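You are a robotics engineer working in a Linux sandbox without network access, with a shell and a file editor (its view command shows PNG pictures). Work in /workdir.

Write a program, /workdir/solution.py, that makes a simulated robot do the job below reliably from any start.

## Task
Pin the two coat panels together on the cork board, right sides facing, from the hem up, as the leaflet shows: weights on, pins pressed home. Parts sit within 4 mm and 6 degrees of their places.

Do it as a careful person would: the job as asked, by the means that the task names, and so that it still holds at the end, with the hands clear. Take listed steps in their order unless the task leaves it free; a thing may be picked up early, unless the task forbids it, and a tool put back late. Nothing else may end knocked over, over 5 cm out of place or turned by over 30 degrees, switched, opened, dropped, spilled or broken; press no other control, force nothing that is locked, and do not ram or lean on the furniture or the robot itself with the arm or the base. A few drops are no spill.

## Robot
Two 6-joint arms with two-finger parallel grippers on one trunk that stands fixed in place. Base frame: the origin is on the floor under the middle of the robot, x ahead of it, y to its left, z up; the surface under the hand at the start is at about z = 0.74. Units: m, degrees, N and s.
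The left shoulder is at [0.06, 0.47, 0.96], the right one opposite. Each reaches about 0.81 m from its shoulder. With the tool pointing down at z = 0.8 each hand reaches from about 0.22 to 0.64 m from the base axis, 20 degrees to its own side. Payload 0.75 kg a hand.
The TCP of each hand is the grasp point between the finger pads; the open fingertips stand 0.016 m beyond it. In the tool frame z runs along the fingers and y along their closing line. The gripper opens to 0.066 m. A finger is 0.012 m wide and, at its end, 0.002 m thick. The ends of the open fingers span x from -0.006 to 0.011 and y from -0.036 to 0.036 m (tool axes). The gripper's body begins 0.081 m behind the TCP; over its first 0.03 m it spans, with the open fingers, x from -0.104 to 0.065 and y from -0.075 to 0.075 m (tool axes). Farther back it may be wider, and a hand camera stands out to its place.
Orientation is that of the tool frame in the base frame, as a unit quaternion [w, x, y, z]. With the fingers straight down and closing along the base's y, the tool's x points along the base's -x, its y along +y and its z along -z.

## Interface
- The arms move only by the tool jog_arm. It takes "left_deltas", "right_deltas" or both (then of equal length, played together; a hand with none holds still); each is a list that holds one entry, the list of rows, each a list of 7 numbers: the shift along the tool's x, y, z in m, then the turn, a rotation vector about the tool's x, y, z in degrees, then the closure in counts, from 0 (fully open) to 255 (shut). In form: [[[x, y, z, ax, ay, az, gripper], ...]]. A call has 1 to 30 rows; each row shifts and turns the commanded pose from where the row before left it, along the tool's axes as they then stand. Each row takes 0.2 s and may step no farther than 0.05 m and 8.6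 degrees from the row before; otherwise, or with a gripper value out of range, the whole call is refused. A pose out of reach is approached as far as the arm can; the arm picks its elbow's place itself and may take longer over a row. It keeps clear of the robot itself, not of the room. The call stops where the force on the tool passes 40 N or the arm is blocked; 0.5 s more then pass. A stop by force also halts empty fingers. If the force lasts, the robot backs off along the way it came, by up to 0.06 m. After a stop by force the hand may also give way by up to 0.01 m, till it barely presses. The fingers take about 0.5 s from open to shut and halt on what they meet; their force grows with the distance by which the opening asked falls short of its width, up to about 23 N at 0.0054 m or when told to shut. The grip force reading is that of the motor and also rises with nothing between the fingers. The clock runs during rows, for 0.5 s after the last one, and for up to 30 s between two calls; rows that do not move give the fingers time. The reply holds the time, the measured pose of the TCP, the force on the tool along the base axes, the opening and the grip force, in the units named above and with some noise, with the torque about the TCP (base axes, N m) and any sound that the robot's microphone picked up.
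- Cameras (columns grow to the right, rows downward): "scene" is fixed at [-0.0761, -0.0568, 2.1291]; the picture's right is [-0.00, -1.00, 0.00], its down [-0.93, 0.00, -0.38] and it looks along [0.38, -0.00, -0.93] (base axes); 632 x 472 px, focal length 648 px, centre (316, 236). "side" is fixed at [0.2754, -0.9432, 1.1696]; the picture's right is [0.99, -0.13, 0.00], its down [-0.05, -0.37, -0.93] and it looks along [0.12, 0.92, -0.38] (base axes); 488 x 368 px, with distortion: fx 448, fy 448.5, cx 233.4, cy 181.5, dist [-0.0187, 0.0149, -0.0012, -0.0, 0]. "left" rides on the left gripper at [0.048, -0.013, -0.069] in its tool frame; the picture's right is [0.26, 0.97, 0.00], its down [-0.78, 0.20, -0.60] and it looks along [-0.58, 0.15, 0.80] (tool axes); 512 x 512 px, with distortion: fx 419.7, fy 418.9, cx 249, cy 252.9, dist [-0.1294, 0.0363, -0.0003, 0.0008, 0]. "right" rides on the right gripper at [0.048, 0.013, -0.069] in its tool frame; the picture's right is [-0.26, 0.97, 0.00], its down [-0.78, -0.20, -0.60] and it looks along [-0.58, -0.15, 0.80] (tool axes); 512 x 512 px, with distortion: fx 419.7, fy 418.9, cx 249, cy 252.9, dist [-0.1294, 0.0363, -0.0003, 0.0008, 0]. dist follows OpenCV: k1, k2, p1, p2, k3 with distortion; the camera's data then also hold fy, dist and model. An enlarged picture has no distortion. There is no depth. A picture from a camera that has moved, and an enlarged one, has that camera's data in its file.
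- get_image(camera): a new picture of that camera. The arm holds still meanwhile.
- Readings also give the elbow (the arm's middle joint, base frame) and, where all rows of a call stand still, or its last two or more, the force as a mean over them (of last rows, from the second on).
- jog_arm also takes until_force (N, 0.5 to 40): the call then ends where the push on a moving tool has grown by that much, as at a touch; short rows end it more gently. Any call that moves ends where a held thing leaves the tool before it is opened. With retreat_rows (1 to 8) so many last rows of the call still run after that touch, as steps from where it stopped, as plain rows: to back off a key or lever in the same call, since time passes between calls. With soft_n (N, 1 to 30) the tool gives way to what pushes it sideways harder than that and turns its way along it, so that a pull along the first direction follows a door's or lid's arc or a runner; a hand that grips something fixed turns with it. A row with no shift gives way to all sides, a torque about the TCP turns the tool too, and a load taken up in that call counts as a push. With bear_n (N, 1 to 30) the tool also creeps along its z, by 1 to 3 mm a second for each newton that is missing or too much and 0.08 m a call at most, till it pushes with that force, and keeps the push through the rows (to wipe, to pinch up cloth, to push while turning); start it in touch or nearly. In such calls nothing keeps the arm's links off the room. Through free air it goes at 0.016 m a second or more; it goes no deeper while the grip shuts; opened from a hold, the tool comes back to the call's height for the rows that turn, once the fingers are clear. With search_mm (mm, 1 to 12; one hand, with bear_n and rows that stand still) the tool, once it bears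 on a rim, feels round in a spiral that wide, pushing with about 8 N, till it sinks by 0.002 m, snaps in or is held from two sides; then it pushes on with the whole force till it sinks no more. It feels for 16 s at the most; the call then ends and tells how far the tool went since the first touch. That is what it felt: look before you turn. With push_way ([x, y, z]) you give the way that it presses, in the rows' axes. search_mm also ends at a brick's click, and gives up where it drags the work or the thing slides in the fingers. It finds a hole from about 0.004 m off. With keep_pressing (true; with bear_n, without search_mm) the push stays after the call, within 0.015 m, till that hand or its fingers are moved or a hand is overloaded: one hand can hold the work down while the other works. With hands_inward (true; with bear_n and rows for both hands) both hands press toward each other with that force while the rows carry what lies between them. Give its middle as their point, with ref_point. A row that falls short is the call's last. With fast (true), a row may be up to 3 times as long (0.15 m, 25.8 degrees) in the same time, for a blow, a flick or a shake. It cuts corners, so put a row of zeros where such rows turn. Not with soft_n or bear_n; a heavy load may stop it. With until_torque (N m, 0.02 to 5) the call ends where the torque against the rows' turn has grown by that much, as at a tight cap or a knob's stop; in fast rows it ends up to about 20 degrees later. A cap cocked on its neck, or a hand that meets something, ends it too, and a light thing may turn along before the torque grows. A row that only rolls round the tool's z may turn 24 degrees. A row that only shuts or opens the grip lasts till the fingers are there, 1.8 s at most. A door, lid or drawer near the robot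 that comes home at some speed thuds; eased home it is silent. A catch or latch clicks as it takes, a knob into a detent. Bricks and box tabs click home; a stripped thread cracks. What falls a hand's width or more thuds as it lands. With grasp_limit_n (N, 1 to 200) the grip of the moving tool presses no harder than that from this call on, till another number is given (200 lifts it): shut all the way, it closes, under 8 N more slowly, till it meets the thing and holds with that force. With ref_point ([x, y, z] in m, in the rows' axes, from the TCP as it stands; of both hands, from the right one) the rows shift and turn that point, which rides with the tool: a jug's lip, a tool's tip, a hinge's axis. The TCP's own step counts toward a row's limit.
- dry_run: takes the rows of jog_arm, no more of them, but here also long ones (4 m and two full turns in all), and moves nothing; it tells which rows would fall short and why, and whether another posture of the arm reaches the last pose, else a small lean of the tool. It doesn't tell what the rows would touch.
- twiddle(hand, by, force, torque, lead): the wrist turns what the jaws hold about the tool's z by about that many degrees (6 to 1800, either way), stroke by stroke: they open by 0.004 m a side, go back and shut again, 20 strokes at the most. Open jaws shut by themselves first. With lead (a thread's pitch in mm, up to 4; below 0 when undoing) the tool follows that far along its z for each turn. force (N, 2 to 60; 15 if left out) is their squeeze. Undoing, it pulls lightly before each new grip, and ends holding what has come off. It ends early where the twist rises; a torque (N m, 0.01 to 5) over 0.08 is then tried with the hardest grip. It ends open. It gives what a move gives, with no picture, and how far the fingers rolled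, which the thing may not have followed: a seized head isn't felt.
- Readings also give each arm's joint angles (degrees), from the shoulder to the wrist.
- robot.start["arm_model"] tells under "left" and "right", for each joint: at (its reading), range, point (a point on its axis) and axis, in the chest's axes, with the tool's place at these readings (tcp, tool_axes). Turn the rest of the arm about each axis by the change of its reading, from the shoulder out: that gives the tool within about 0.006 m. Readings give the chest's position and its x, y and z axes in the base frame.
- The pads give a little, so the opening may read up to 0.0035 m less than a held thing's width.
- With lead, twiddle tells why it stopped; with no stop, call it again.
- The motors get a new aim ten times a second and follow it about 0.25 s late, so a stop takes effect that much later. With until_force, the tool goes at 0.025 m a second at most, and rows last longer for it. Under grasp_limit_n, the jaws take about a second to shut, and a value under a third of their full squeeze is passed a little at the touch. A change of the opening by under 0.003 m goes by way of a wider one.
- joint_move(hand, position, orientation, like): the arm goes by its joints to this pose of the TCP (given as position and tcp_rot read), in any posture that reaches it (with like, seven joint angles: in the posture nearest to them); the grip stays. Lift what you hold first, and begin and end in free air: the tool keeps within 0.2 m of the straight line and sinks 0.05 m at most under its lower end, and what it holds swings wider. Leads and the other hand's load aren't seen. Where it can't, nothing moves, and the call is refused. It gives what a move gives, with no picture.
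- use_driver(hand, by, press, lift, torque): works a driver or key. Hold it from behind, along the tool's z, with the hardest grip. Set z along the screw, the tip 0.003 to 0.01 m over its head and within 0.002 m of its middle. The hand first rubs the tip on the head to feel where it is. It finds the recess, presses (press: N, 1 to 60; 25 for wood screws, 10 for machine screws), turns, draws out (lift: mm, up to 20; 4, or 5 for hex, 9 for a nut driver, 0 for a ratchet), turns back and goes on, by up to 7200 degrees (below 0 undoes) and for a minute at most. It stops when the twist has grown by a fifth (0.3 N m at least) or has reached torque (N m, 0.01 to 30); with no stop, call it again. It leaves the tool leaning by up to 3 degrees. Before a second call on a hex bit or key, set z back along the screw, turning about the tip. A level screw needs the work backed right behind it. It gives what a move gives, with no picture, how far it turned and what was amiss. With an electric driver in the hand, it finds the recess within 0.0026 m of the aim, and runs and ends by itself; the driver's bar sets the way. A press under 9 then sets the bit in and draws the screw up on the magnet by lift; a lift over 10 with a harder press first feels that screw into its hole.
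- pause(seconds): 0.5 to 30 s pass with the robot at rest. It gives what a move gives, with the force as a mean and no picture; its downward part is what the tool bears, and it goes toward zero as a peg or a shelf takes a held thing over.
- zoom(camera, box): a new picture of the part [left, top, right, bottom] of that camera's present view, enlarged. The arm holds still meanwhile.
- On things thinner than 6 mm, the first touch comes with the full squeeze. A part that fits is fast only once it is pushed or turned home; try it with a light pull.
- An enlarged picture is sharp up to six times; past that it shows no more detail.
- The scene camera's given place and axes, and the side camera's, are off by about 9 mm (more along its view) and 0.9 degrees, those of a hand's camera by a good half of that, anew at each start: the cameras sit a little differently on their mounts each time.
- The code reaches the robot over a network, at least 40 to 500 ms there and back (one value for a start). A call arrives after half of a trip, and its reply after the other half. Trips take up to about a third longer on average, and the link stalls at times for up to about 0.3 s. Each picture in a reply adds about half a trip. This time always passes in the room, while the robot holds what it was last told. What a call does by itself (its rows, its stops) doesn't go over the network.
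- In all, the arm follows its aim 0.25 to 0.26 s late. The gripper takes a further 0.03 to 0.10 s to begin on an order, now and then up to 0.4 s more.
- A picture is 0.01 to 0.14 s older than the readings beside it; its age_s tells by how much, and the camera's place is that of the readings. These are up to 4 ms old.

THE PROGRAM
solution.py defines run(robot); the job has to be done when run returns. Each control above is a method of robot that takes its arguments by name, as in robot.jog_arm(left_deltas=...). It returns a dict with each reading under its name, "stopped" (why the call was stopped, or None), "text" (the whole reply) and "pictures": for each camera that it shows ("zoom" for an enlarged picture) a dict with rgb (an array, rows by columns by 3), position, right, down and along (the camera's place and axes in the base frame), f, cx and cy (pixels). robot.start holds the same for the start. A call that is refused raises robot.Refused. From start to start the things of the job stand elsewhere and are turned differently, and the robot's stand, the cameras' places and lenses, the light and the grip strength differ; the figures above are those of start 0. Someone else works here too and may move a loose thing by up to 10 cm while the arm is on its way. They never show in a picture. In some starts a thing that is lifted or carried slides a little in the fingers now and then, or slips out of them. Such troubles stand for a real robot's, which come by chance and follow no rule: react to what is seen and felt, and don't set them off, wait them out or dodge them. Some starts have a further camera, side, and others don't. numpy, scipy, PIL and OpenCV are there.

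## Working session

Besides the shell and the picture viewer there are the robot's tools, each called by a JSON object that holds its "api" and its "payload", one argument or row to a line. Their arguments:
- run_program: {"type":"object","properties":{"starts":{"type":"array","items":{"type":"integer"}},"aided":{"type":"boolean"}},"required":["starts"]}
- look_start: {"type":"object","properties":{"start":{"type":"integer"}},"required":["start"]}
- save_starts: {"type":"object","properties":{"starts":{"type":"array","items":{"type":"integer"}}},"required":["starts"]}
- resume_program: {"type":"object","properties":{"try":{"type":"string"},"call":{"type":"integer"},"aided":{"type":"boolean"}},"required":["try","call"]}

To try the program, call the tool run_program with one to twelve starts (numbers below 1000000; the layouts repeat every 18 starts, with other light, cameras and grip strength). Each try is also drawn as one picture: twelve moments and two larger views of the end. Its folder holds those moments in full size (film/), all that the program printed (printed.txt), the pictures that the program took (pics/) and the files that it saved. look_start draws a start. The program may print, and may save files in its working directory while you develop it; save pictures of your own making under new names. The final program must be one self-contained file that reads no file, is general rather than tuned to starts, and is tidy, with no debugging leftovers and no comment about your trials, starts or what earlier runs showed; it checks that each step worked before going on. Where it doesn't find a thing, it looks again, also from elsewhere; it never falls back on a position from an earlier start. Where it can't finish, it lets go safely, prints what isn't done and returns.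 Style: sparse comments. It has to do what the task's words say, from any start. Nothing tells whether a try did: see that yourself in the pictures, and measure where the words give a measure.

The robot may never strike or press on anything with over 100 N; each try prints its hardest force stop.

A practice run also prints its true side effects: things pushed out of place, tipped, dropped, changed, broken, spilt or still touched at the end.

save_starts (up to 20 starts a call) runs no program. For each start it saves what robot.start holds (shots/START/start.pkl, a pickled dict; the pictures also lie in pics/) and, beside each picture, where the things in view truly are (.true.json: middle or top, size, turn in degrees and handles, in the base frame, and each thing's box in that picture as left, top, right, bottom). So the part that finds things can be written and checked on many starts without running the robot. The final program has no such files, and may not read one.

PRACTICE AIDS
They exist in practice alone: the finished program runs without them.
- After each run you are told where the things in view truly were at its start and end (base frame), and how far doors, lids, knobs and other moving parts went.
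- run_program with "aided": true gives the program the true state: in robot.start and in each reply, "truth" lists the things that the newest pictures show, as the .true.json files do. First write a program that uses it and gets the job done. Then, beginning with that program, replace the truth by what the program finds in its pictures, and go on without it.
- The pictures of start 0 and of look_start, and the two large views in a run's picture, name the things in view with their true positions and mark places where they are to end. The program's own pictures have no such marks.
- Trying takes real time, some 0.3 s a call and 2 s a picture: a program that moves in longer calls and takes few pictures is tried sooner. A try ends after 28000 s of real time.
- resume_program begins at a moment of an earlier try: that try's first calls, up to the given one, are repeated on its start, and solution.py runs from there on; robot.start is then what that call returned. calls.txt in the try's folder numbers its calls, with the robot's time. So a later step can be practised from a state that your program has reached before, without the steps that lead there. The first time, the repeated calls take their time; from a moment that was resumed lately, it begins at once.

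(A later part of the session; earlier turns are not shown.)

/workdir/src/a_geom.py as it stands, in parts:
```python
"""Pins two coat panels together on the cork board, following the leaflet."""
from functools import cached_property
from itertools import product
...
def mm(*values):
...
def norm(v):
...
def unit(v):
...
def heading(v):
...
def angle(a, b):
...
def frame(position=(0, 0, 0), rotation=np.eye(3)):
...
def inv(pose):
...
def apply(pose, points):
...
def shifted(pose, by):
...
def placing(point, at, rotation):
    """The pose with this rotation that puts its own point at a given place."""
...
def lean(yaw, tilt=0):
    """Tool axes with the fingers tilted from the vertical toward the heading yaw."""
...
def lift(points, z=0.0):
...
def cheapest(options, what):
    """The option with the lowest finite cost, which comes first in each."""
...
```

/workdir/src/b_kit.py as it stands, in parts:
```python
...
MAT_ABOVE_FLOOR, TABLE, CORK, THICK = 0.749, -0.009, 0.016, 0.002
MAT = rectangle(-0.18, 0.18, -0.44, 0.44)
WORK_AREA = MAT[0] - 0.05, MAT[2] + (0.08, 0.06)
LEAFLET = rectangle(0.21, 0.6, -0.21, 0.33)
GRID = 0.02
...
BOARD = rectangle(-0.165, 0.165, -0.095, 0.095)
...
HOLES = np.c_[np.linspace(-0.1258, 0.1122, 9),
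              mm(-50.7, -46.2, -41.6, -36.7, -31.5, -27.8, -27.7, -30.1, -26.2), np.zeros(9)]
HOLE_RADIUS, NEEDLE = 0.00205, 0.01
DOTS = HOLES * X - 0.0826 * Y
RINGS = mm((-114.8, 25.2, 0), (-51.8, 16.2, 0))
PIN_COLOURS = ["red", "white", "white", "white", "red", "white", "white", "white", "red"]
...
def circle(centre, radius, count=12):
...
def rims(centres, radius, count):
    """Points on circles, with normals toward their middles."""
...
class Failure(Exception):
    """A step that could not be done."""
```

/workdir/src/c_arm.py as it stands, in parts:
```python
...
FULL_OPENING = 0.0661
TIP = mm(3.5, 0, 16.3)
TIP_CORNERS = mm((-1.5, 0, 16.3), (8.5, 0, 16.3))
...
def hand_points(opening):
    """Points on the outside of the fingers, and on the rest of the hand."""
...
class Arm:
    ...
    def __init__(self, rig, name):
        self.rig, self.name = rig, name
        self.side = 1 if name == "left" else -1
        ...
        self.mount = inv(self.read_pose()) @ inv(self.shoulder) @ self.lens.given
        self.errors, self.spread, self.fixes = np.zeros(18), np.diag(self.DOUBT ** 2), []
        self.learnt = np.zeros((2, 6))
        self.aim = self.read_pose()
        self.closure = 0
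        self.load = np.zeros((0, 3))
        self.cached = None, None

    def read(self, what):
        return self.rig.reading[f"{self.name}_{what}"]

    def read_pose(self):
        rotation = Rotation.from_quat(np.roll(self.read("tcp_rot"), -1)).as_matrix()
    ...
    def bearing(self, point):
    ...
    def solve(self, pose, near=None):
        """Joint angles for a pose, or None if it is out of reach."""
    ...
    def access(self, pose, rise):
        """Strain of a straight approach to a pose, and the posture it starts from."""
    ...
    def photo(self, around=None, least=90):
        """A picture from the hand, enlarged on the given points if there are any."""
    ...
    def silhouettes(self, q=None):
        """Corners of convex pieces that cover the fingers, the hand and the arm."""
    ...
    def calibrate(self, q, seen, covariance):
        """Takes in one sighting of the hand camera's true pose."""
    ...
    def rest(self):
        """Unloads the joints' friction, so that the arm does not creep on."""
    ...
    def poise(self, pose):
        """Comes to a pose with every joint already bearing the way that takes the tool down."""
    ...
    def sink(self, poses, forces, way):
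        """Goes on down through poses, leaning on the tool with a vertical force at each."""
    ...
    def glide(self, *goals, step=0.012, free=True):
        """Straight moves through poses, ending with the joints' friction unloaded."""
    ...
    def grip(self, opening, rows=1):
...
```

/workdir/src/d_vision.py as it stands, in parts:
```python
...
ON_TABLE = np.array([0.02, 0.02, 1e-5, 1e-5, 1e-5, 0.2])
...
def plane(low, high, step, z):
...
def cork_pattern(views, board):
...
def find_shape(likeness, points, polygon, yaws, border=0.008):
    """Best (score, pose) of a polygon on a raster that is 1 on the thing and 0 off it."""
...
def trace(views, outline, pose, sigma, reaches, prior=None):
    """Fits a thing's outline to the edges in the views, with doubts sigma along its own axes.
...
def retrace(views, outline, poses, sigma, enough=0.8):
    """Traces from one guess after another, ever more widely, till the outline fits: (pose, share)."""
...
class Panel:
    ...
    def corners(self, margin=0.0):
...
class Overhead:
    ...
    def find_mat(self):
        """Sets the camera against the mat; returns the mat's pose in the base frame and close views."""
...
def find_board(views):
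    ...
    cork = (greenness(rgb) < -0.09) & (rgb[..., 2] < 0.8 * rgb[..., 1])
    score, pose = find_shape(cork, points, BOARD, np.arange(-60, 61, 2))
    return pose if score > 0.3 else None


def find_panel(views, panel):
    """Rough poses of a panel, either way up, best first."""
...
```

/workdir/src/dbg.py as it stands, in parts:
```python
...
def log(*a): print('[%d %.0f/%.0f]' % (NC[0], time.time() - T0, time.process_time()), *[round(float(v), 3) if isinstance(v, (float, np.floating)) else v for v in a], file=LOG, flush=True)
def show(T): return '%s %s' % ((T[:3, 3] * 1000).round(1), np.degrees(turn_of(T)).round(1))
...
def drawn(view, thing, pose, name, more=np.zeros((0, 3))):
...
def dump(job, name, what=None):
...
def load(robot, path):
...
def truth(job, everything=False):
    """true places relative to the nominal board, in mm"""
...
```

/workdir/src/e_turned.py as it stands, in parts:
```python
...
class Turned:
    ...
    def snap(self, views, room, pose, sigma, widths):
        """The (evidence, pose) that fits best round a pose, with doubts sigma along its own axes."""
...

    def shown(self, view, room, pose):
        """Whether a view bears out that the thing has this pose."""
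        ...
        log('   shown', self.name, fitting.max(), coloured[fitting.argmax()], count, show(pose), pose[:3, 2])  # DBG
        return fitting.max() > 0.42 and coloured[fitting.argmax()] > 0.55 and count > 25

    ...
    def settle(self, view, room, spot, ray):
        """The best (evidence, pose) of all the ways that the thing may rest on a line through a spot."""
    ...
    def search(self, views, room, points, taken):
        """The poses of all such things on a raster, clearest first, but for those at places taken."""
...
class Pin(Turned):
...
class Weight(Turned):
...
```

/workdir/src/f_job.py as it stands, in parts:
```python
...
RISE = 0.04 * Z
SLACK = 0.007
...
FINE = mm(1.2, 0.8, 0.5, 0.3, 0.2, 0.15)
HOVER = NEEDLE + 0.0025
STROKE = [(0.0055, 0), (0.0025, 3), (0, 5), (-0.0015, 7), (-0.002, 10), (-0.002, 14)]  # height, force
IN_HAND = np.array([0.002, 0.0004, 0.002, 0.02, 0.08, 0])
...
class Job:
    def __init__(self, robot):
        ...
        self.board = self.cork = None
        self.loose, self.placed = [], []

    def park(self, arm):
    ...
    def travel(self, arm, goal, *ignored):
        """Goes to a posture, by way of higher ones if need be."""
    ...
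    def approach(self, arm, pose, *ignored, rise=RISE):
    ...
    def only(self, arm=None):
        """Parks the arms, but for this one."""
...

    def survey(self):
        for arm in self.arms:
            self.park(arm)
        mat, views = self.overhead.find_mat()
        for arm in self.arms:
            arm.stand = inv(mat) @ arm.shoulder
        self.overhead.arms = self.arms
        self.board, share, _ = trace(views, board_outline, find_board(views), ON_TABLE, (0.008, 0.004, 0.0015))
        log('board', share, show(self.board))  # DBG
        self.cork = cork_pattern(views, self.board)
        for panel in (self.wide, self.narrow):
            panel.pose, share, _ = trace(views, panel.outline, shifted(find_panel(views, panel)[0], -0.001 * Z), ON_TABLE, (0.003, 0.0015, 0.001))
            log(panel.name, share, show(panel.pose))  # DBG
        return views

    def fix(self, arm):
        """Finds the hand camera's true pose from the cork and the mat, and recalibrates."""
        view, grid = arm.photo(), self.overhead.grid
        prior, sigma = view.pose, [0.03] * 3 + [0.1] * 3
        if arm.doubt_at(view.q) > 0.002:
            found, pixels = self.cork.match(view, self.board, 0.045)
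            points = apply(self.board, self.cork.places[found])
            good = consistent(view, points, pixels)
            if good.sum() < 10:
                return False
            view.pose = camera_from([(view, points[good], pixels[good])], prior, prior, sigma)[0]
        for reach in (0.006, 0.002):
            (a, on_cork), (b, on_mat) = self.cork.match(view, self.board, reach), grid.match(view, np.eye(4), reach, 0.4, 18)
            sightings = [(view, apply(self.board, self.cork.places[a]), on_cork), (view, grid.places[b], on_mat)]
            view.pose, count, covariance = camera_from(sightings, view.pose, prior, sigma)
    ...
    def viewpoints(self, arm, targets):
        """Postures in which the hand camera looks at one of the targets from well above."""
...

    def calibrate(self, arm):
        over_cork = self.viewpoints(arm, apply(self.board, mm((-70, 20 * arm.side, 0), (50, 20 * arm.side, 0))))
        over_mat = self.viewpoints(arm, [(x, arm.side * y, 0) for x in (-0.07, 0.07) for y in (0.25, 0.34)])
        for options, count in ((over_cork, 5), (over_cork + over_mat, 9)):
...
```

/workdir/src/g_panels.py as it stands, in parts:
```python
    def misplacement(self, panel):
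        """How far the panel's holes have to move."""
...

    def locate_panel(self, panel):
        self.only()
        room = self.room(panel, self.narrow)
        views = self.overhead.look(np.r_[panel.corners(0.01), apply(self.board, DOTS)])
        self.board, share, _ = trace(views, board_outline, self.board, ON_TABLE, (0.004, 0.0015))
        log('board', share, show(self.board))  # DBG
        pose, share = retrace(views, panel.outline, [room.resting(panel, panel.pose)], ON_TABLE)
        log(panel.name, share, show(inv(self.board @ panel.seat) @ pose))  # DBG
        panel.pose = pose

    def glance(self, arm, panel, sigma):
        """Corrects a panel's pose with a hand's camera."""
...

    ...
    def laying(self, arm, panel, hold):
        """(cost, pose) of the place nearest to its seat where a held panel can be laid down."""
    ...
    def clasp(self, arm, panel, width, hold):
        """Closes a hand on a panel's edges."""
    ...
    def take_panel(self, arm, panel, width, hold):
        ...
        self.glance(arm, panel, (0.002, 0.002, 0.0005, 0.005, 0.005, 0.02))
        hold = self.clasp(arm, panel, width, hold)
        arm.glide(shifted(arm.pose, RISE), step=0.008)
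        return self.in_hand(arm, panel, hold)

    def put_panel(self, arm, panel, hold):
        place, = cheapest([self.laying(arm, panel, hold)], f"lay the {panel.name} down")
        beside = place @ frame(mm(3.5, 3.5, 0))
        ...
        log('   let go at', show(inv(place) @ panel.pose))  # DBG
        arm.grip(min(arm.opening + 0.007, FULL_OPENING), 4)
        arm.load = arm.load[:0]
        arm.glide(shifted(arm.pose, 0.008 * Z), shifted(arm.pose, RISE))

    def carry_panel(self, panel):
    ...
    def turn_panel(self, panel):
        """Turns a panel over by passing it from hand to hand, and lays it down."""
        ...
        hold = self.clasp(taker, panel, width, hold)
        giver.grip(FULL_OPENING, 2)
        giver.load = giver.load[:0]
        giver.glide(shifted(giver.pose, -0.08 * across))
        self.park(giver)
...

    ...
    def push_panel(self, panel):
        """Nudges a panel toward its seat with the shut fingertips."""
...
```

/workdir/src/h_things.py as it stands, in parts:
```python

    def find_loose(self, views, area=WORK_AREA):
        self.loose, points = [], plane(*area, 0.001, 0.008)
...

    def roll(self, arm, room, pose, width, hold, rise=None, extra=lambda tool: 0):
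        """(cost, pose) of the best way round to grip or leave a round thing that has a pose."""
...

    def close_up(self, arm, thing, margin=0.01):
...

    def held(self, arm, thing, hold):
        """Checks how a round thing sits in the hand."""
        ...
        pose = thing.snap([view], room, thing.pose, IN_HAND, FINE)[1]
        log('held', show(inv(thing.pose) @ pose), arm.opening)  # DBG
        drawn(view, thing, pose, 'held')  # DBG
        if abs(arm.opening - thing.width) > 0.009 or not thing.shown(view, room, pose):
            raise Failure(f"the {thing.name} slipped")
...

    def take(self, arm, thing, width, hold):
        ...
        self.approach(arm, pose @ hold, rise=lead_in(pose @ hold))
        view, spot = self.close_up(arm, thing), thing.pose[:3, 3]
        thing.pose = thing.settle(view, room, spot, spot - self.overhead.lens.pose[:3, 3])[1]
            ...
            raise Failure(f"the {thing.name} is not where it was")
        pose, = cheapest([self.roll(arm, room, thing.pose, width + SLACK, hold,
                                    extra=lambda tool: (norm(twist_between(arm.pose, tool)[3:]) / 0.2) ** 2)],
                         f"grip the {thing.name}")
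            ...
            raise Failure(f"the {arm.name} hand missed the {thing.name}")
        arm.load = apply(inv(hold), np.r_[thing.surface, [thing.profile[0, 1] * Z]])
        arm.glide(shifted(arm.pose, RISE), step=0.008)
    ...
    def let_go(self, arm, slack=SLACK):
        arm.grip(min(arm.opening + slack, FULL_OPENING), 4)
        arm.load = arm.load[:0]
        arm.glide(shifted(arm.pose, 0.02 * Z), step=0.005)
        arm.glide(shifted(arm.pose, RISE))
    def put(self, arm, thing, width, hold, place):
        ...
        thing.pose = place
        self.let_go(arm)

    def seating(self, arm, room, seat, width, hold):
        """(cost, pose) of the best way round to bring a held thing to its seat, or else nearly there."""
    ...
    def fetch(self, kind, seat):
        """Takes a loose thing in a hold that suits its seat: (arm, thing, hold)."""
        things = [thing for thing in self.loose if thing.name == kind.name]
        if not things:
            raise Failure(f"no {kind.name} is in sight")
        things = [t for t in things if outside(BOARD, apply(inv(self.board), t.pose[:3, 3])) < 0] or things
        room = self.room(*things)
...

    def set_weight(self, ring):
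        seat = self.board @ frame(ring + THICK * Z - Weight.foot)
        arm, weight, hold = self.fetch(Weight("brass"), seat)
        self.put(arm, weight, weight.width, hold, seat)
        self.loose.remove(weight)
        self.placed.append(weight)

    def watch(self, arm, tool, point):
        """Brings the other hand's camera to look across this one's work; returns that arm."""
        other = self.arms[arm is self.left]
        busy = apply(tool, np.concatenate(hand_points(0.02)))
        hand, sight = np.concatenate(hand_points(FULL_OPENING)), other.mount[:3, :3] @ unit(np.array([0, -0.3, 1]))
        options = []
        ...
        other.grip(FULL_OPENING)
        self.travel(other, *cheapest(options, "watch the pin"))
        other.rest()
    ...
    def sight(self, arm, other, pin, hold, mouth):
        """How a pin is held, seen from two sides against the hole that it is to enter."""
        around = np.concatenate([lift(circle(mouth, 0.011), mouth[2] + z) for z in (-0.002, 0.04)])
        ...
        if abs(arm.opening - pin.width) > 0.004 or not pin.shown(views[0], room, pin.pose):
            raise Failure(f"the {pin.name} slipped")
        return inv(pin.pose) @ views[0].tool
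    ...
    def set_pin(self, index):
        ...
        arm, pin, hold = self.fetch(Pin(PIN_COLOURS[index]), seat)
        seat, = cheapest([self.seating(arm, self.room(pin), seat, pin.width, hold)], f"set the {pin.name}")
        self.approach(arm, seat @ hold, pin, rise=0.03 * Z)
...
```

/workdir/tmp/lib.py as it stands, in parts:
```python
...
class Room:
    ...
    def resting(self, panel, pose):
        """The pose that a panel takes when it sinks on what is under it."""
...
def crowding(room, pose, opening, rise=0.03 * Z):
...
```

View /workdir/tmp/m.png

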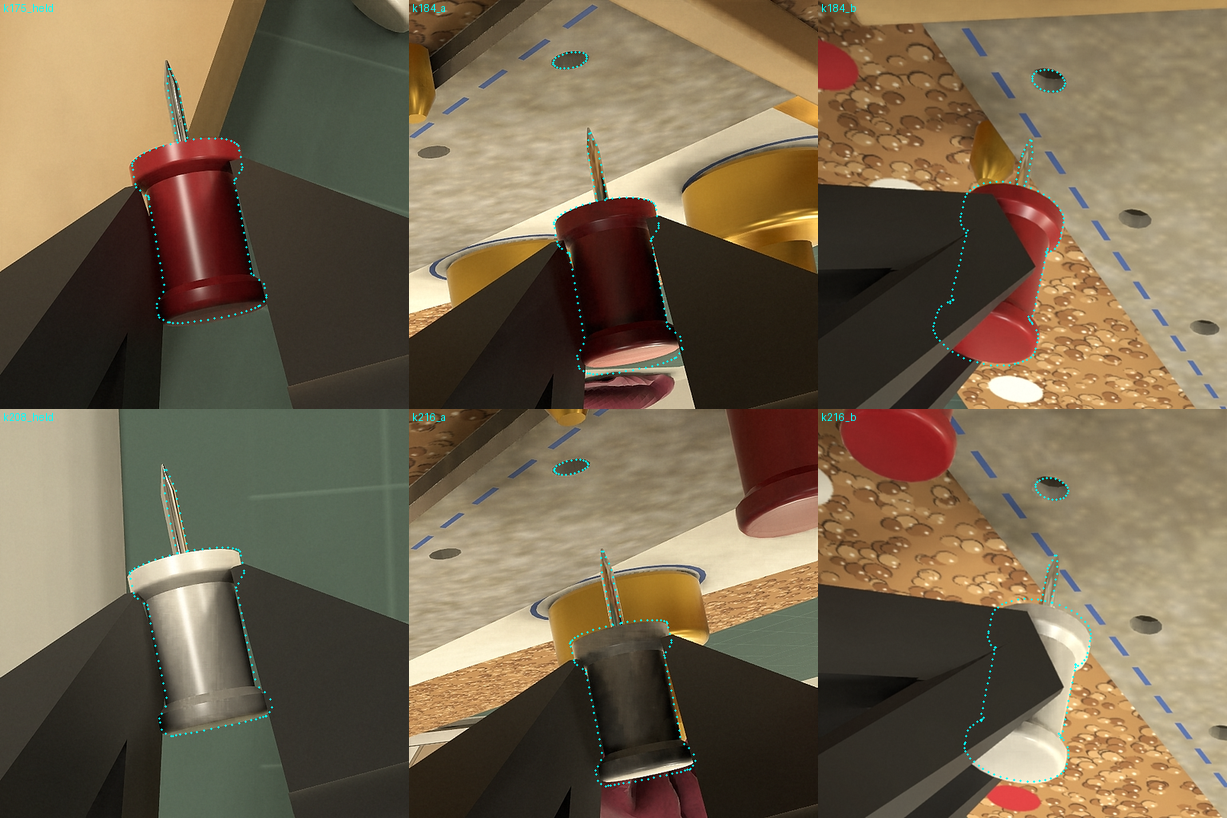

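```bash
cd /workdir && python3 - <<'E'
p='src/e_turned.py'; s=open(p).read()
s=s.replace('''    def shown(self, view, room, pose):''','''    def shown(self, view, room, pose, shaded=False):''')
s=s.replace("return fitting.max() > 0.42 and coloured[fitting.argmax()] > 0.55 and count > 25","return count > 25 and (fitting.max() > 0.33 if shaded else fitting.max() > 0.42 and coloured[fitting.argmax()] > 0.55)")
open(p,'w').write(s)

p='src/c_arm.py'; s=open(p).read()
s=s.replace("        self.load = np.zeros((0, 3))\n","        self.load, self.berth = np.zeros((0, 3)), None\n        self.bias = np.zeros(3)\n")
open(p,'w').write(s)

p='src/b_kit.py'; s=open(p).read()
s=s.replace("LEAFLET =","WIDER_AREA = MAT[0] - (0.15, 0.17), MAT[2] + 0.17\nLEAFLET =")
open(p,'w').write(s)

p='src/d_vision.py'; s=open(p).read()
s=s.replace('''    score, pose = find_shape(cork, points, BOARD, np.arange(-60, 61, 2))
    return pose if score > 0.3 else None
''','''    return find_shape(cork, points, BOARD, np.arange(-60, 61, 2))[1]
''')
open(p,'w').write(s)

p='src/f_job.py'; s=open(p).read()
a=s.index('    def survey'); b=s.index('    def fix')
s=s[:a]+'''    def survey(self):
        self.board = None
        self.only()
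        mat, views = self.overhead.find_mat()
        for arm in self.arms:
            arm.stand = inv(mat) @ arm.shoulder
        self.overhead.arms = self.arms
        self.look_round(views)

    def look_round(self, views):
        self.locate_board(views)
        if not all(arm.fixes for arm in self.arms):
            self.cork = cork_pattern(views, self.board)
        self.loose = []
        for panel in (self.wide, self.narrow):
            self.locate_panel(views, panel)
        self.find_loose(views, WORK_AREA)

    def locate_board(self, views):
        for guess in (self.board, None):
            pose, share, _ = trace(views, board_outline, find_board(views) if guess is None else guess,
                                   ON_TABLE, mm(8, 4, 1.5)[guess is not None:])
            log('board', share, show(pose))  # DBG
            if share > 0.6:
                self.board = pose
                return
        raise Failure("the cork board is not in sight")

'''+s[b:]
s=s.replace('''    def calibrate(self, arm):
''','''    def calibrate(self, arm):
        self.only(arm)
''')
s+='''        self.only()
        before = self.board
        self.locate_board(self.overhead.look(apply(before, DOTS)))
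        if len(arm.fixes) < 6 or norm(apply(self.board, DOTS) - apply(before, DOTS)).max() > 0.001:
            arm.forget()
            raise Failure(f"the {arm.name} hand's camera could not be set against the board")

'''
s=s.replace("STROKE = [(0.0055, 0), (0.0025, 3), (0, 5), (-0.0015, 7), (-0.002, 10), (-0.002, 14)]  # height, force",
"# The stages of setting a pin: the height aimed at, the force, and the height that it must get under.\nSTROKE = np.c_[mm(12.5, 4.5, 2, 0, -1.5, -2, -2), (0, 0, 3, 5, 7, 10, 14), mm(20, 7.7, 7, 6, 5.5, 5.5, 5.5)]")
s=s.replace("HOVER = NEEDLE + 0.0025\n","")
open(p,'w').write(s)
p='src/b_kit.py'; s=open(p).read(); s=s.replace("HOLE_RADIUS, NEEDLE = 0.00205, 0.01","HOLE_RADIUS = 0.00208"); open(p,'w').write(s)

p='src/c_arm.py'; s=open(p).read()
s=s.replace("        self.errors, self.spread, self.fixes = np.zeros(18), np.diag(self.DOUBT ** 2), []\n","")
s=s.replace('''        self.cached = None, None
''','''        self.cached = None, None
        self.forget()

    def forget(self):
        self.errors, self.spread, self.fixes = np.zeros(18), np.diag(self.DOUBT ** 2), []
''')
open(p,'w').write(s)

p='src/g_panels.py'; s=open(p).read()
a=s.index('    def locate_panel'); b=s.index('    def glance')
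s=s[:a]+'''    def locate_panel(self, views, panel):
        room, best = self.room(panel, self.narrow, *self.placed), (None, 0.5)
        for guesses in ([panel.pose] * (panel.pose is not None), None):
            for pose in find_panel(views, panel) if guesses is None else guesses:
                for _ in range(2):
                    pose, share = retrace(views, panel.outline, [room.resting(panel, pose)], ON_TABLE)
                log(panel.name, share, show(inv(self.board @ panel.seat) @ pose))  # DBG
                best = max(best, (pose, share), key=lambda found: found[1])
                if share > 0.75:
                    panel.pose = pose
                    return
        panel.pose = best[0]
        if panel.pose is None:
            raise Failure(f"the {panel.name} is not in sight")

    def check_panel(self, panel):
        """Looks at the board and a panel from above; returns how far the panel is from its seat."""
        self.only()
        before = self.board
        views = self.overhead.look(np.r_[panel.corners(0.01), apply(before, DOTS)])
        self.locate_board(views)
        for thing in self.placed + [self.wide] * (panel is self.narrow):
            thing.pose = self.board @ inv(before) @ thing.pose
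        self.locate_panel(views, panel)
        return norm(self.misplacement(panel)).max()

'''+s[b:]
s=s.replace('''        hold = self.clasp(arm, panel, width, hold)
        arm.glide(shifted(arm.pose, RISE), step=0.008)''','''        hold = self.clasp(arm, panel, width, hold)
        arm.berth = arm.pose
        arm.glide(shifted(arm.pose, RISE), step=0.008)''')
s=s.replace('''        arm.grip(min(arm.opening + 0.007, FULL_OPENING), 4)
        arm.load = arm.load[:0]
        arm.glide(shifted(arm.pose, 0.008 * Z), shifted(arm.pose, RISE))
''','''        self.let_go(arm)
''')
s=s.replace('''        giver.grip(FULL_OPENING, 2)
        giver.load = giver.load[:0]
''','''        taker.berth = self.laying(taker, panel, hold)[1] @ shifted(hold, mm(4, 4, 2))
        giver.release(FULL_OPENING)
''')
s+='''
    def lay_panel(self, panel):
        off = norm(self.misplacement(panel)).max()
        for enough in mm(0.7, 0.7, 0.7, 0.8, 0.9, 1, 1.2, 1.4, 1.6):
            log('off', off * 1000)  # DBG
            if off < enough:
                return
            if panel.pose[2, 2] < 0:
                self.turn_panel(panel)
            elif off > 0.055 or abs(self.misplacement(panel)[:, 2]).max() > 0.0025:
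                self.carry_panel(panel)
            else:
                self.push_panel(panel)
            off = self.check_panel(panel)
        raise Failure(f"the {panel.name} does not come to its place")
'''
open(p,'w').write(s)
open('src/c_arm.py','a').write('''
    def release(self, slack):
        self.grip(self.opening + slack, 4)
        self.load, self.berth = self.load[:0], None
''')

p='src/h_things.py'; s=open(p).read()
a=s.index('    def find_loose'); b=s.index('    def roll')
s=s[:a]+'''    def find_loose(self, views, area):
        room, points = self.room(), plane(*area, 0.001, 0.008)
        for kind in (Weight("brass"), Pin("red"), Pin("white")):
            taken = [apply(thing.pose, 0.7 * thing.surface) for thing in self.loose + self.placed]
            poses = kind.search(views, room, points, np.concatenate([apply(self.board, DOTS), *taken]))
            self.loose += [type(kind)(kind.colour, pose) for pose in poses]
        log('loose', *['%s%s%s' % (t.colour[0], (t.pose[:3, 3] * 1000).round().astype(int), '^' * int(abs(t.pose[2, 2]) > .5)) for t in self.loose])  # DBG

    def further_looks(self):
        """Views with the areas that they show: wider from above, then with the hands' cameras."""
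        self.only()
        yield self.overhead.look(plane(*WIDER_AREA, 0.005, 0), 4.0), WIDER_AREA
        for y, x in product((-0.33, -0.16, 0, -0.5, 0.16, 0.33), (-0.12, 0.1)):
            arm, target = self.arms[y <= 0], np.array([x, y, 0])
            for _, q in ranked((strain(q), q) for q in self.viewpoints(arm, [target]))[:1]:
                self.only(arm)
                arm.grip(FULL_OPENING)
                self.travel(arm, q)
                yield [arm.photo()], (target - 0.14, target + 0.14)

    def supply(self, kind):
        """The loose things of one kind, looked for anew if none is known."""
        looks = self.further_looks()
        while not (things := [thing for thing in self.loose if thing.name == kind.name]):
            look = next(looks, None)
            if look is None:
                raise Failure(f"no {kind.name} is in sight")
            self.find_loose(*look)
        return things

'''+s[b:]
s=s.replace('''        things = [thing for thing in self.loose if thing.name == kind.name]
        if not things:
            raise Failure(f"no {kind.name} is in sight")
''','''        things = self.supply(kind)
''')
s=s.replace('''        log('held', show''','''        seen, ray = thing.shown(view, room, pose, True), unit((pose - view.pose)[:3, 3])
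        pose = shifted(pose, ray * (ray @ (thing.pose - pose)[:3, 3]))
        log('held', show''').replace("> 0.009 or not thing.shown(view, room, pose):","> 0.009 or not seen:")
s=s.replace('''        arm.load = apply(inv(hold), np.r_[thing.surface''','''        slip = (apply(inv(tool) @ arm.pose, TIP) - TIP) * (1, 0, 1)
        hold, arm.berth = hold @ frame(slip), arm.pose
        arm.load = apply(inv(hold), np.r_[thing.surface''')
s=s.replace('''        arm.grip(min(arm.opening + slack, FULL_OPENING), 4)
        arm.load = arm.load[:0]
''','''        arm.release(slack)
''')
a=s.index('    def set_weight'); b=s.index('    def watch')
s=s[:a]+'''    def set_weight(self, ring):
        seat = self.board @ frame(ring + THICK * Z - Weight.foot)
        arm, weight, hold = self.fetch(Weight("brass"), seat)
        self.put(arm, weight, weight.width, hold, seat)
        self.inspect(arm, weight)
        log('WEIGHT', (weight.pose - seat)[:3, 3] * 1000, angle(weight.pose[:3, 2], Z))  # DBG
        if norm((weight.pose - seat)[:3, 3]) > 0.0023 or angle(weight.pose[:3, 2], Z) > 3:
            raise Failure("the weight is not on its ring")
        self.loose.remove(weight)
        self.placed.append(weight)

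'''+s[b:]
old=s[s.index('        view, spot = self.close_up(arm, thing), thing.pose[:3, 3]'):s.index('''        pose, = cheapest([self.roll(arm, room, thing.pose, width + SLACK, hold,
''')]
s=s.replace(old,'        self.inspect(arm, thing)\n')
s=s.replace('''    def held(self''','''    def inspect(self, arm, thing):
        """Corrects the pose of a round thing at rest with a hand's camera."""
        view, room, spot = self.close_up(arm, thing), self.room(thing), thing.pose[:3, 3]
        pose = thing.settle(view, room, spot, spot - self.overhead.lens.pose[:3, 3])[1]
        log('inspect', thing.name, spot * 1000, 'now', (pose - thing.pose)[:3, 3] * 1000, angle(thing.pose[:3, 2], pose[:3, 2]))  # DBG
        drawn(view, thing, pose, 'take')  # DBG
        if not thing.shown(view, room, pose):
            raise Failure(f"the {thing.name} is not where it was")
        thing.pose = pose

    def held(self''')
s=s[:s.index('    def watch')]
open(p,'w').write(s)
E
cat > src/i_pins.py <<'E'
    def watch(self, arm, tool, point):
        """Brings the other hand's camera to look across this one's work; returns that arm."""
        other = self.arms[arm is self.left]
        busy = apply(tool, np.concatenate(hand_points(0.02)))
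        hand, sight = np.concatenate(hand_points(FULL_OPENING)), other.mount[:3, :3] @ unit(np.array([0, -0.3, 1]))
        options = []
        for across, tilt, distance in product(range(50, 121, 10), (20, 28, 36, 44, 52), (0.19, 0.22, 0.25)):
            turn = lean(heading(tool[:3, 2]) + across * arm.side, tilt)
            pose = placing(other.mount[:3, 3], point - distance * turn @ sight, turn)
            q = other.solve(pose)
            if q is not None and norm(apply(pose, hand)[::2, None, :2] - busy[::2, :2]).min() > 0.025:
                options.append((strain(q) + ((across - 90) / 30) ** 2 + ((tilt - 30) / 15) ** 2 + distance / 0.1, q))
        other.grip(FULL_OPENING)
        self.travel(other, *cheapest(options, "watch the pin"))
        other.rest()
        return other

    def sight(self, arm, other, pin, hold, mouth):
        """How a pin is held, seen from two sides against the hole that it is to enter."""
        around = np.concatenate([lift(circle(mouth, 0.011), mouth[2] + z) for z in (-0.002, 0.04)])
        views, room = [arm.photo(around), other.photo(around)], self.room(pin)
        views[0].hidden = []
        views[1].hidden += arm.silhouettes()[:2]
        rim, inward = rims([np.zeros(3)], HOLE_RADIUS, 24)
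        outline = rim, inward, 0.0002 * np.cross(Z, inward), np.full(len(rim), 0.0001)
        for view in views:
            hole, share, _ = trace([view], lambda *_: outline, frame(mouth), np.repeat([0.001, 1e-5], 3), mm(1.6, 0.8, 0.4))
            ray = unit(mouth - view.pose[:3, 3])
            off = np.cross(ray, np.cross(hole[:3, 3] - mouth, ray))
            log('   hole', share, off * 1000)  # DBG
            if share > 0.6:
                view.pose = shifted(view.pose, -off)
            self.unsure |= share <= 0.6 or norm(off) > 0.0009
        guess = views[0].tool @ inv(hold)
        pin.pose = pin.snap(views, room, guess, IN_HAND + mm(0, 0.4, 0, 0, 0, 0), FINE)[1]
        log('sight', show(inv(guess) @ pin.pose), 'point', (apply(pin.pose, pin.point) - mouth) * 1000, 'axis', np.degrees(pin.pose[:2, 2]))  # DBG
        for v, n in zip(views, 'ab'): drawn(v, pin, pin.pose, n, rim + mouth)  # DBG
        if abs(arm.opening - pin.width) > 0.004 or not pin.shown(views[0], room, pin.pose, True):
            raise Failure(f"the {pin.name} slipped")
        return inv(pin.pose) @ views[0].tool

    def press(self, arm, tool, point):
        """Leads a point of the tool straight down to its place in a pose and presses, till a pin snaps home."""
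        snaps, hover = self.rig.snaps, STROKE[0, 0] * Z

        def miss():
            return apply(arm.pose, point) - apply(tool, point)

        def stroke(way, bias):
            for start, end in zip(STROKE, STROKE[1:]):
                heights, forces, limits = np.linspace(start, end, 5)[1:].T
                going = arm.sink([shifted(tool, bias + z * Z) for z in heights], forces, way)
                log('   press', forces[-1], miss() * 1000, arm.read('force'))  # DBG
                if not going or self.rig.snaps > snaps or miss()[2] > limits[-1]:
                    break
                bias = bias - 0.4 * lift(miss())
            return self.rig.snaps > snaps or miss()[2] < STROKE[-1, 2]

        misses = 0
        for attempt in range(16):
            way = arm.poise(shifted(tool, arm.bias + hover))
            off = miss() - hover
            log('   poise', off * 1000)  # DBG
            if norm(off[:2]) > 0.0007 + 0.00005 * attempt:
                arm.bias = np.clip(arm.bias - max(0.7 / (1 + attempt / 2), 0.4) * off, -0.005, 0.005)
            elif stroke(way, arm.bias - off * Z):
                arm.rest()
                return self.rig.snaps > snaps
            else:
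                arm.glide(shifted(arm.pose, 0.008 * Z), step=0.004, free=False)
                if (misses := misses + 1) == 2:
                    break
        raise Miss("the pin does not go into its hole")

    def insert(self, arm, other, pin, seat, hold):
        for tries_left in (2, 1, 0):
            hold = self.sight(arm, other, pin, hold, apply(seat, pin.foot))
            try:
                return self.press(arm, seat @ hold, apply(inv(hold), pin.point))
            except Miss:
                self.unsure = True
                if not tries_left:
                    raise

    def thumb(self, pin, seat):
        """Presses a pin that stands in its hole home with the shut fingertips."""
        room, top, options = self.room(pin), apply(seat, -pin.foot), []
        for arm, tilt, turn in product(self.arms, (15, 30, 42, 52), (-20, 0, 20)):
            tool = placing(TIP_CORNERS[1], top, lean(arm.bearing(top) + turn, tilt))
            options.append((arm.access(tool, 0.03 * Z)[0] + crowding(room, tool, 0), arm, tool))
        arm, tool = cheapest(options, "press the pin home")
        self.only(arm)
        arm.grip(0)
        self.approach(arm, tool, rise=0.03 * Z)
        self.press(arm, tool, TIP_CORNERS[1])
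        arm.glide(shifted(arm.pose, RISE))
        return self.watch(arm, tool, top)

    def check_pin(self, arm, pin, seat):
        """Looks at a pin in its hole; returns how far it stands above its seat."""
        pin.pose = seat
        view, room = self.close_up(arm, pin, 0.003), self.room(pin)
        pin.pose = pin.snap([view], room, seat, np.array([0.0005, 0.0005, 0.003, 0.04, 0.04, 0]), FINE)[1]
        drawn(view, pin, pin.pose, 'end')  # DBG
        log('PIN', len(self.placed) - 1, (pin.pose - seat)[:3, 3] * 1000, np.degrees(pin.pose[:2, 2]))  # DBG
        if not pin.shown(view, room, pin.pose, True):
            raise Failure(f"the {pin.name} does not stand in its hole")
        return (pin.pose - seat)[2, 3]

    def set_pin(self, index):
        if self.unsure or index < 3:
            for _ in range(3):
                self.check_panel(self.narrow)
                if norm(self.misplacement(self.narrow)[index:]).max() < 0.0014:
                    break
                self.push_panel(self.narrow)
        self.unsure = False
        seat = self.board @ frame(HOLES[index] + 2 * THICK * Z - Pin.foot)
        arm, pin, hold = self.fetch(Pin(PIN_COLOURS[index]), seat)
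        seat, = cheapest([self.seating(arm, self.room(pin), seat, pin.width, hold)], f"set the {pin.name}")
        self.approach(arm, seat @ hold, pin, rise=0.03 * Z)
        arm.glide(shifted(seat @ hold, 0.017 * Z))
        other = self.watch(arm, seat @ hold, seat[:3, 3])
        snapped = self.insert(arm, other, pin, seat, hold)
        self.let_go(arm, 0.005)
        if self.check_pin(other, pin, seat) > 0.002 or not snapped:
            if self.check_pin(self.thumb(pin, seat), pin, seat) > 0.002:
                raise Failure(f"the {pin.name} does not go home")
        self.loose.remove(pin)
        self.placed.append(pin)

    def clear(self):
        """Puts back what the hands hold and takes them out of the way."""
        for arm in sorted(self.arms, key=lambda arm: arm.berth is not None):
            if arm.berth is None:
                arm.release(SLACK * bool(arm.closure < 255))
            if arm.pose[2, 3] < 0.06:
                arm.glide(shifted(arm.pose, 0.03 * Z))
            elif arm.pose[2, 2] > -0.45:
                arm.glide(shifted(arm.pose, 0.06 * arm.side * Y))
            if arm.berth is not None and arm.opening > FULL_OPENING * (1 - arm.closure / 255) + 0.002:
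                self.approach(arm, arm.berth)
                arm.glide(shifted(arm.berth, 0.001 * Z), step=0.005, free=False)
                self.let_go(arm)
            arm.release(0)
            self.park(arm)

    def attempt(self, step):
        """Does a step, looking round afresh after each failure; tells whether it was done."""
        for failures in range(6):
            try:
                if failures and self.board is not None:
                    self.clear()
                    self.look_round(self.overhead.look(plane(*WORK_AREA, 0.005, 0), 4.0))
                step()
                return True
            except (Failure, self.rig.robot.Refused) as failure:
                print(f"Setback: {failure}.")
                log('FAILURE', failure); truth(self, True)  # DBG
        return False

    def steps(self):
        yield "find the kit", self.survey
        for arm in self.arms:
            yield f"calibrate the {arm.name} arm", partial(self.calibrate, arm)
        for panel in (self.wide, self.narrow):
            yield f"lay the {panel.name}", partial(self.lay_panel, panel)
        for index, ring in enumerate(RINGS):
            yield f"set weight {index + 1}", partial(self.set_weight, ring)
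        for index in range(len(HOLES)):
            yield f"set pin {index + 1}", partial(self.set_pin, index)


def run(robot):
    job = Job(robot)
    steps = list(job.steps())
    while steps and job.attempt(steps[0][1]):
        steps.pop(0)
    job.attempt(job.clear)
    print("Not done: " + ", ".join(name for name, _ in steps) + "." if steps else "The panels are pinned together.")
E
sed -i 's/from functools import cached_property/from functools import cached_property, partial/' src/a_geom.py
cat >> src/b_kit.py <<'E'


class Miss(Failure):
    """A pin that did not enter its hole."""
E
sed -i 's/        self.loose, self.placed = \[\], \[\]/&\n        self.unsure = False/' src/f_job.py
cat > exp/full.py <<'E'
FROM, UNTIL = None, 99
def run(robot):
    job, first = (load(robot, '/workdir/runs/%s/step%d.pkl' % FROM), FROM[1] + 1) if FROM else (Job(robot), 0)
    go(job, first)
def go(job, first):
    for k, (name, step) in list(enumerate(job.steps()))[first:UNTIL + 1]:
        ok = job.attempt(step); log('STEP', k, name, ok, 'clock', job.rig.reading['clock'])
        if not ok: break
        if k in (4, 6, 9, 12): job.only(); truth(job)
        dump(job, 'step%d' % k)
    job.attempt(job.clear); truth(job, True); log('END', ok, 'snaps', job.rig.snaps)
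E
cat exp/full.py > exp/e10.py; cat >> exp/e10.py <<'E'
def run(robot):
    job = load(robot, '/workdir/runs/026_start0/pin1.pkl'); job.unsure = False
    for a in job.arms: a.berth = None; a.bias = np.zeros(3)
    go(job, 8)
E
./build.sh exp/e10.py; sed -i 's/(fix|cheapest|shown|seen|board) /(fix|cheapest|shown|seen|board|dump|[lr] miss|NOTE|hole|press [035].0) /' L
```

```text
(no output)
```

{"api": "resume_program", "payload": {
  "try": "026_start0",
  "call": 199,
  "aided": true
}}

```text
start 0: the program ran to its end; ended at 1223 s after 367 calls; force stops 0; side effects: none; picture: runs/027_start0/film.png
truly, at the start (base frame, m): trial side panel middle [0.443, 0.176, 0.764], turned -90.0 degrees; trial front panel middle [0.443, -0.229, 0.764], turned 90.0 degrees; brass cloth weight middle [0.392, 0.411, 0.762], turned 128.0 degrees; brass cloth weight middle [0.496, 0.348, 0.765], turned -176.0 degrees; push pin middle [0.33, -0.353, 0.768], turned -90.0 degrees; push pin middle [0.297, -0.408, 0.754], turned -176.0 degrees; push pin middle [0.36, -0.314, 0.754], turned 72.0 degrees; push pin middle [0.381, -0.463, 0.754], turned 99.0 degrees; push pin middle [0.415, -0.324, 0.754], turned 121.0 degrees; push pin middle [0.498, -0.461, 0.754], turned -70.0 degrees; push pin middle [0.501, -0.312, 0.754], turned 114.0 degrees; push pin middle [0.537, -0.436, 0.754], turned 64.0 degrees; push pin middle [0.584, -0.38, 0.754], turned 54.0 degrees; pinning board middle [0.44, -0.04, 0.761], turned -90.0 degrees; seam kit board middle [0.44, -0.04, 0.752], turned -90.0 degrees
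truly, at the end (base frame, m): trial side panel middle [0.442, -0.039, 0.766], turned -90.0 degrees; trial front panel middle [0.442, -0.068, 0.768], turned -90.0 degrees; brass cloth weight middle [0.387, -0.023, 0.783], turned -20.0 degrees; brass cloth weight middle [0.327, -0.015, 0.783], turned 139.0 degrees; push pin middle [0.432, -0.072, 0.772], turned 68.0 degrees; push pin middle [0.522, -0.07, 0.772], turned -58.0 degrees; push pin middle [0.492, -0.068, 0.773], turned 22.0 degrees; push pin middle [0.343, -0.086, 0.773], turned 134.0 degrees; push pin middle [0.313, -0.09, 0.773], turned 137.0 degrees; push pin middle [0.373, -0.081, 0.773], turned 160.0 degrees; push pin middle [0.403, -0.077, 0.772], turned 135.0 degrees; push pin middle [0.462, -0.068, 0.772], turned 167.0 degrees; push pin middle [0.551, -0.066, 0.773], turned 26.0 degrees
```

```bash
cd /workdir && ./L "" 027
```

```text
201 narrow panel 0.943 [-0.3 -0.2 -0.] [-0. 0. 0.]
201 fetch right white pin 0.281 tilt 54.0 h -0.562
204 inspect white pin [-53.71 -421.68 5.5] now [-0.26 0.09 -0.] 0.29
210 held [0.1 0.3 0.2] [-0.2 2.5 0.] 0.01
211 REFUSED joint_move it found no way there; nothing moved
218 sight [-0.2 -0.3 0.6] [0.4 -1.8 -0.] point [-0.34 1.26 9.11] axis [-0.56 -2.22]
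219 poise [1.51 1.21 0.94]
220 poise [0.59 0.91 1.]
221 poise [-0. 0.21 0.3]
229 PIN 2 [-0.11 -0.18 -0.37] [-0.97 0.08]
229 STEP 8 set pin 2 True clock 485.6
233 narrow panel 0.89 [-0.3 -0.2 -0.] [-0. 0. 0.]
233 fetch right white pin 0.554 tilt 49.0 h -0.473
234 REFUSED joint_move it found no way there; nothing moved
237 inspect white pin [52.91 -422.33 5.5] now [-0.31 0.05 -0.] 0.66
243 held [-0. -0.3 0.2] [0.9 4.4 0.] 0.01
243 REFUSED joint_move it found no way there; nothing moved
249 sight [0.4 -0.4 -0.] [0.4 -4. -0.] point [0.15 3.16 10.12] axis [-1.69 -3.91]
250 poise [-0.11 -0.23 -0.49]
254 press 7.0 [1.06 -1.08 -2.] [-2.0, -3.4, 12.6]
259 PIN 3 [-0.07 -0.08 -0.64] [-0.98 0.7]
259 STEP 9 set pin 3 True clock 557.7
262 TRUTH side [2 1 14] 0/0 front [2 -28 16] 0/0 b[-12 08 31]/0 b[18 -02 31]/0 p[-095 02 21]/1 p[-02 -03 21]/1 p[-07 -04 20]/0
262 restage right white pin [66.6 -269.2 5.5] [56.2 86.5 86.5] to [0. -200. 5.5] [80.9 46.7 46.7] hold [-11.9 0. 4.] [0. 90. 0.]
265 inspect white pin [66.61 -269.25 5.5] now [-0.03 -0.14 -0.] 0.008
271 held [0. 0.8 0.2] [-0.6 -5.4 0.] 0.01
274 held [-0.2 -0.5 0.2] [0. 1.3 -0.] 0.01
279 fetch right white pin 0.322 tilt 49.0 h -0.473
282 inspect white pin [0. -200. 5.5] now [-1.39 -0. 0.] 1.294
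288 held [-0. -0.7 0.3] [-0. 1.1 0.] 0.01
289 REFUSED joint_move it found no way there; nothing moved
292 REFUSED joint_move it found no way there; nothing moved
297 sight [-0.5 -0.4 -0.] [0.1 -2.3 -0.] point [-1.15 1.59 9.51] axis [-1.13 -2.28]
298 poise [-0.89 0.09 -1.07]
299 poise [1.16 -0.13 0.45]
300 poise [-0.15 0.61 0.02]
304 press 7.0 [0.95 -1.06 -2.18] [0.5, -0.2, 8.5]
309 PIN 4 [-0.06 0.06 -0.9] [-0.87 0.43]
309 STEP 10 set pin 4 True clock 672.3
309 fetch right red pin 0.549 tilt 49.0 h -0.473
315 inspect red pin [-109.77 -312.46 23.99] now [-0.15 -0.03 0.01] 2.835
320 held [-0.4 -1.4 -0.6] [-0.6 9.5 -0.] 0.01
321 REFUSED joint_move it found no way there; nothing moved
329 sight [0. -1.3 -0.2] [1.1 -6.9 -0.] point [0.75 4. 9.97] axis [-2.72 -6.91]
330 poise [-0.29 -0.52 -0.37]
334 press 7.0 [1.32 -1.14 -1.93] [-3.5, -2.9, 10.6]
339 PIN 5 [0.25 -0.13 -1.54] [-0.62 0.34]
339 STEP 11 set pin 5 True clock 739.2
343 narrow panel 0.698 [-0.4 0.3 -0.] [-0. 0. 0.]
343 narrow panel 0.215 [-26. -95.8 -18.] [-0. 0. -2.5]
343 narrow panel 0.282 [3.2 -13.2 -0.] [179.9 5.3 -0.]
343 restage right white pin [101.7 -397.8 5.5] [79.4 50.5 50.5] to [0. -200. 5.5] [80.9 46.7 46.7] hold [-11.9 0. 4.] [0. 90. 0.]
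346 inspect white pin [101.69 -397.82 5.5] now [-0.28 -0.16 0.] 0.935
351 held [0. -0.5 -0.2] [-0.5 -0.5 0.] 0.01
354 held [-0.1 -0.5 0.] [0.2 0.4 0.] 0.01
359 fetch right white pin 0.379 tilt 49.0 h -0.473
362 inspect white pin [0. -200. 5.5] now [-2.28 -0.31 -0.] 0.819
367 held [-0.1 -0.6 -0.2] [0.5 3.5 0.] 0.01
373 sight [-0.6 -0.1 0.3] [0.4 -1.8 0.] point [-0.79 0.95 10.63] axis [1.1 -1.41]
374 poise [-0.37 -0.88 0.73]
375 poise [0.49 0.29 -1.8]
379 press 7.0 [1.55 -0.26 -1.48] [1.7, -0.5, 9.9]
384 PIN 6 [-0.06 -0.02 -0.67] [-1.65 0.24]
384 STEP 12 set pin 6 True clock 837.9
387 TRUTH side [2 1 14] 0/0 front [2 -28 16] 0/0 b[-12 18 31]/0 b[18 -02 31]/0 p[-12 -05 20]/0 p[-095 02 21]/0 p[-12 07 21]/0 p[-17 06 21]/0 p[-145 -03 20]/1 p[-095 -02 20]/1
387 restage right white pin [-74.2 -275.1 5.5] [76.9 55.8 55.8] to [-135. 135. 5.5] [52.4 90.7 90.7] hold [-13.8 0. -0.8] [0. 70. 0.]
390 inspect white pin [-74.25 -275.09 5.5] now [0.09 0.09 -0.] 0.008
395 held [0.1 -0.5 -0.2] [-0.3 0.7 0.] 0.01
400 held [-1. 1.2 1.1] [0.7 -3.1 0.] 0.01
405 fetch left white pin 0.194 tilt 49.0 h -0.473
409 inspect white pin [-135. 135. 5.5] now [-1.15 0.29 -0.] 0.312
414 held [-0. -0.8 -0.4] [-0.2 3.4 -0.] 0.01
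415 REFUSED joint_move it found no way there; nothing moved
419 REFUSED joint_move it found no way there; nothing moved
423 sight [0.5 0.6 0.3] [0.1 -0.2 0.] point [2.84 -0.88 10.3] axis [-0.69 0.39]
424 poise [1.77 -1.28 3.98]
425 poise [0.42 -0.18 -1.31]
428 poise [-0.8 0.17 -1.93]
429 poise [-0.24 0.03 -0.69]
433 sight [-0. 0.1 0.8] [-0.7 -0.9 -0.] point [0.04 -0.18 5.2] axis [-0.7 1.83]
434 poise [0.43 0.31 -0.46]
438 press 7.0 [0.34 -0.7 1.72] [1.9, -3.7, 7.5]
443 PIN 7 [0.1 0.38 0.6] [-0.42 -0.12]
443 STEP 13 set pin 7 True clock 974.6
449 narrow panel 0.673 [-0.6 0.2 -0.] [-0. 0. 0.]
449 narrow panel 0.21 [-23.4 -96.5 -18.] [-0. 0. -1.8]
449 narrow panel 0.288 [3.1 -13. -0.] [179.9 4.8 -0.]
449 restage right white pin [-143.3 -362.7 5.5] [4.5 -125.2 -125.2] to [0. 160. 5.5] [52.4 -90.7 -90.7] hold [-3.5 17.8 -0.] [90. 0. 0.]
452 inspect white pin [-143.35 -362.65 5.5] now [0.05 0.17 0.] 0.504
457 held [-0.2 0.1 -0.1] [-0. -0.1 0.] 0.016
462 held [-1.1 0.4 1.3] [0.2 -0.9 -0.] 0.016
467 fetch left white pin 0.49 tilt 49.0 h -0.473
473 inspect white pin [0. 160. 5.5] now [-2. 0.98 0.] 3.021
479 held [-0. 0. -0.2] [-0.4 6.4 0.] 0.01
480 REFUSED joint_move it found no way there; nothing moved
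484 REFUSED joint_move it found no way there; nothing moved
488 sight [0.2 0.4 0.2] [-0.2 -6.2 0.] point [1.55 -1.44 8.39] axis [-1.73 5.86]
489 poise [-0.69 -1.16 1.4]
490 poise [0.29 0.3 -1.95]
494 press 7.0 [-0.61 -0.54 0.33] [1.9, -3.2, 7.6]
499 PIN 8 [-0.11 0.46 -0.18] [-2.45 0.05]
499 STEP 14 set pin 8 True clock 1100.3
499 restage right red pin [148.6 -342.7 5.5] [82.7 41.9 41.9] to [-135. 135. 5.5] [52.4 90.7 90.7] hold [-13.8 0. -0.8] [0. 70. 0.]
505 inspect red pin [148.58 -342.71 5.5] now [-0.11 -0.28 -0.] 0.182
511 held [0.1 -0.8 -0.3] [0.2 -0.7 -0.] 0.01
516 held [0.3 0.7 -0.1] [0.9 3.2 -0.] 0.01
521 fetch left red pin 0.296 tilt 49.0 h -0.473
525 inspect red pin [-135. 135. 5.5] now [-2.06 -0.57 -0.] 0.677
530 held [-0.1 -0.5 -0.4] [-0.4 1.2 0.] 0.01
535 REFUSED joint_move it found no way there; nothing moved
539 sight [-0.1 -0.2 0.6] [0.7 -0.7 0.] point [1.31 -0.79 10.72] axis [-1.15 0.4]
540 poise [0.17 -0.12 0.53]
548 PIN 9 [0.05 0.03 0.63] [1.83 1.16]
548 STEP 15 set pin 9 True clock 1206.9
555 TRUTH side [2 1 14] 0/0 front [2 -28 16] 0/0 b[-12 08 31]/0 b[18 -02 31]/0 p[-12 -05 20]/0 p[-045 01 20]/1 p[-07 -03 21]/0 p[-095 02 21]/0 p[-12 07 21]/0 p[-07 06 21]/0 p[-045 -03 20]/0 p[-095 -02 20]/0 p[-12 02 21]/1
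555 END True snaps 9
```

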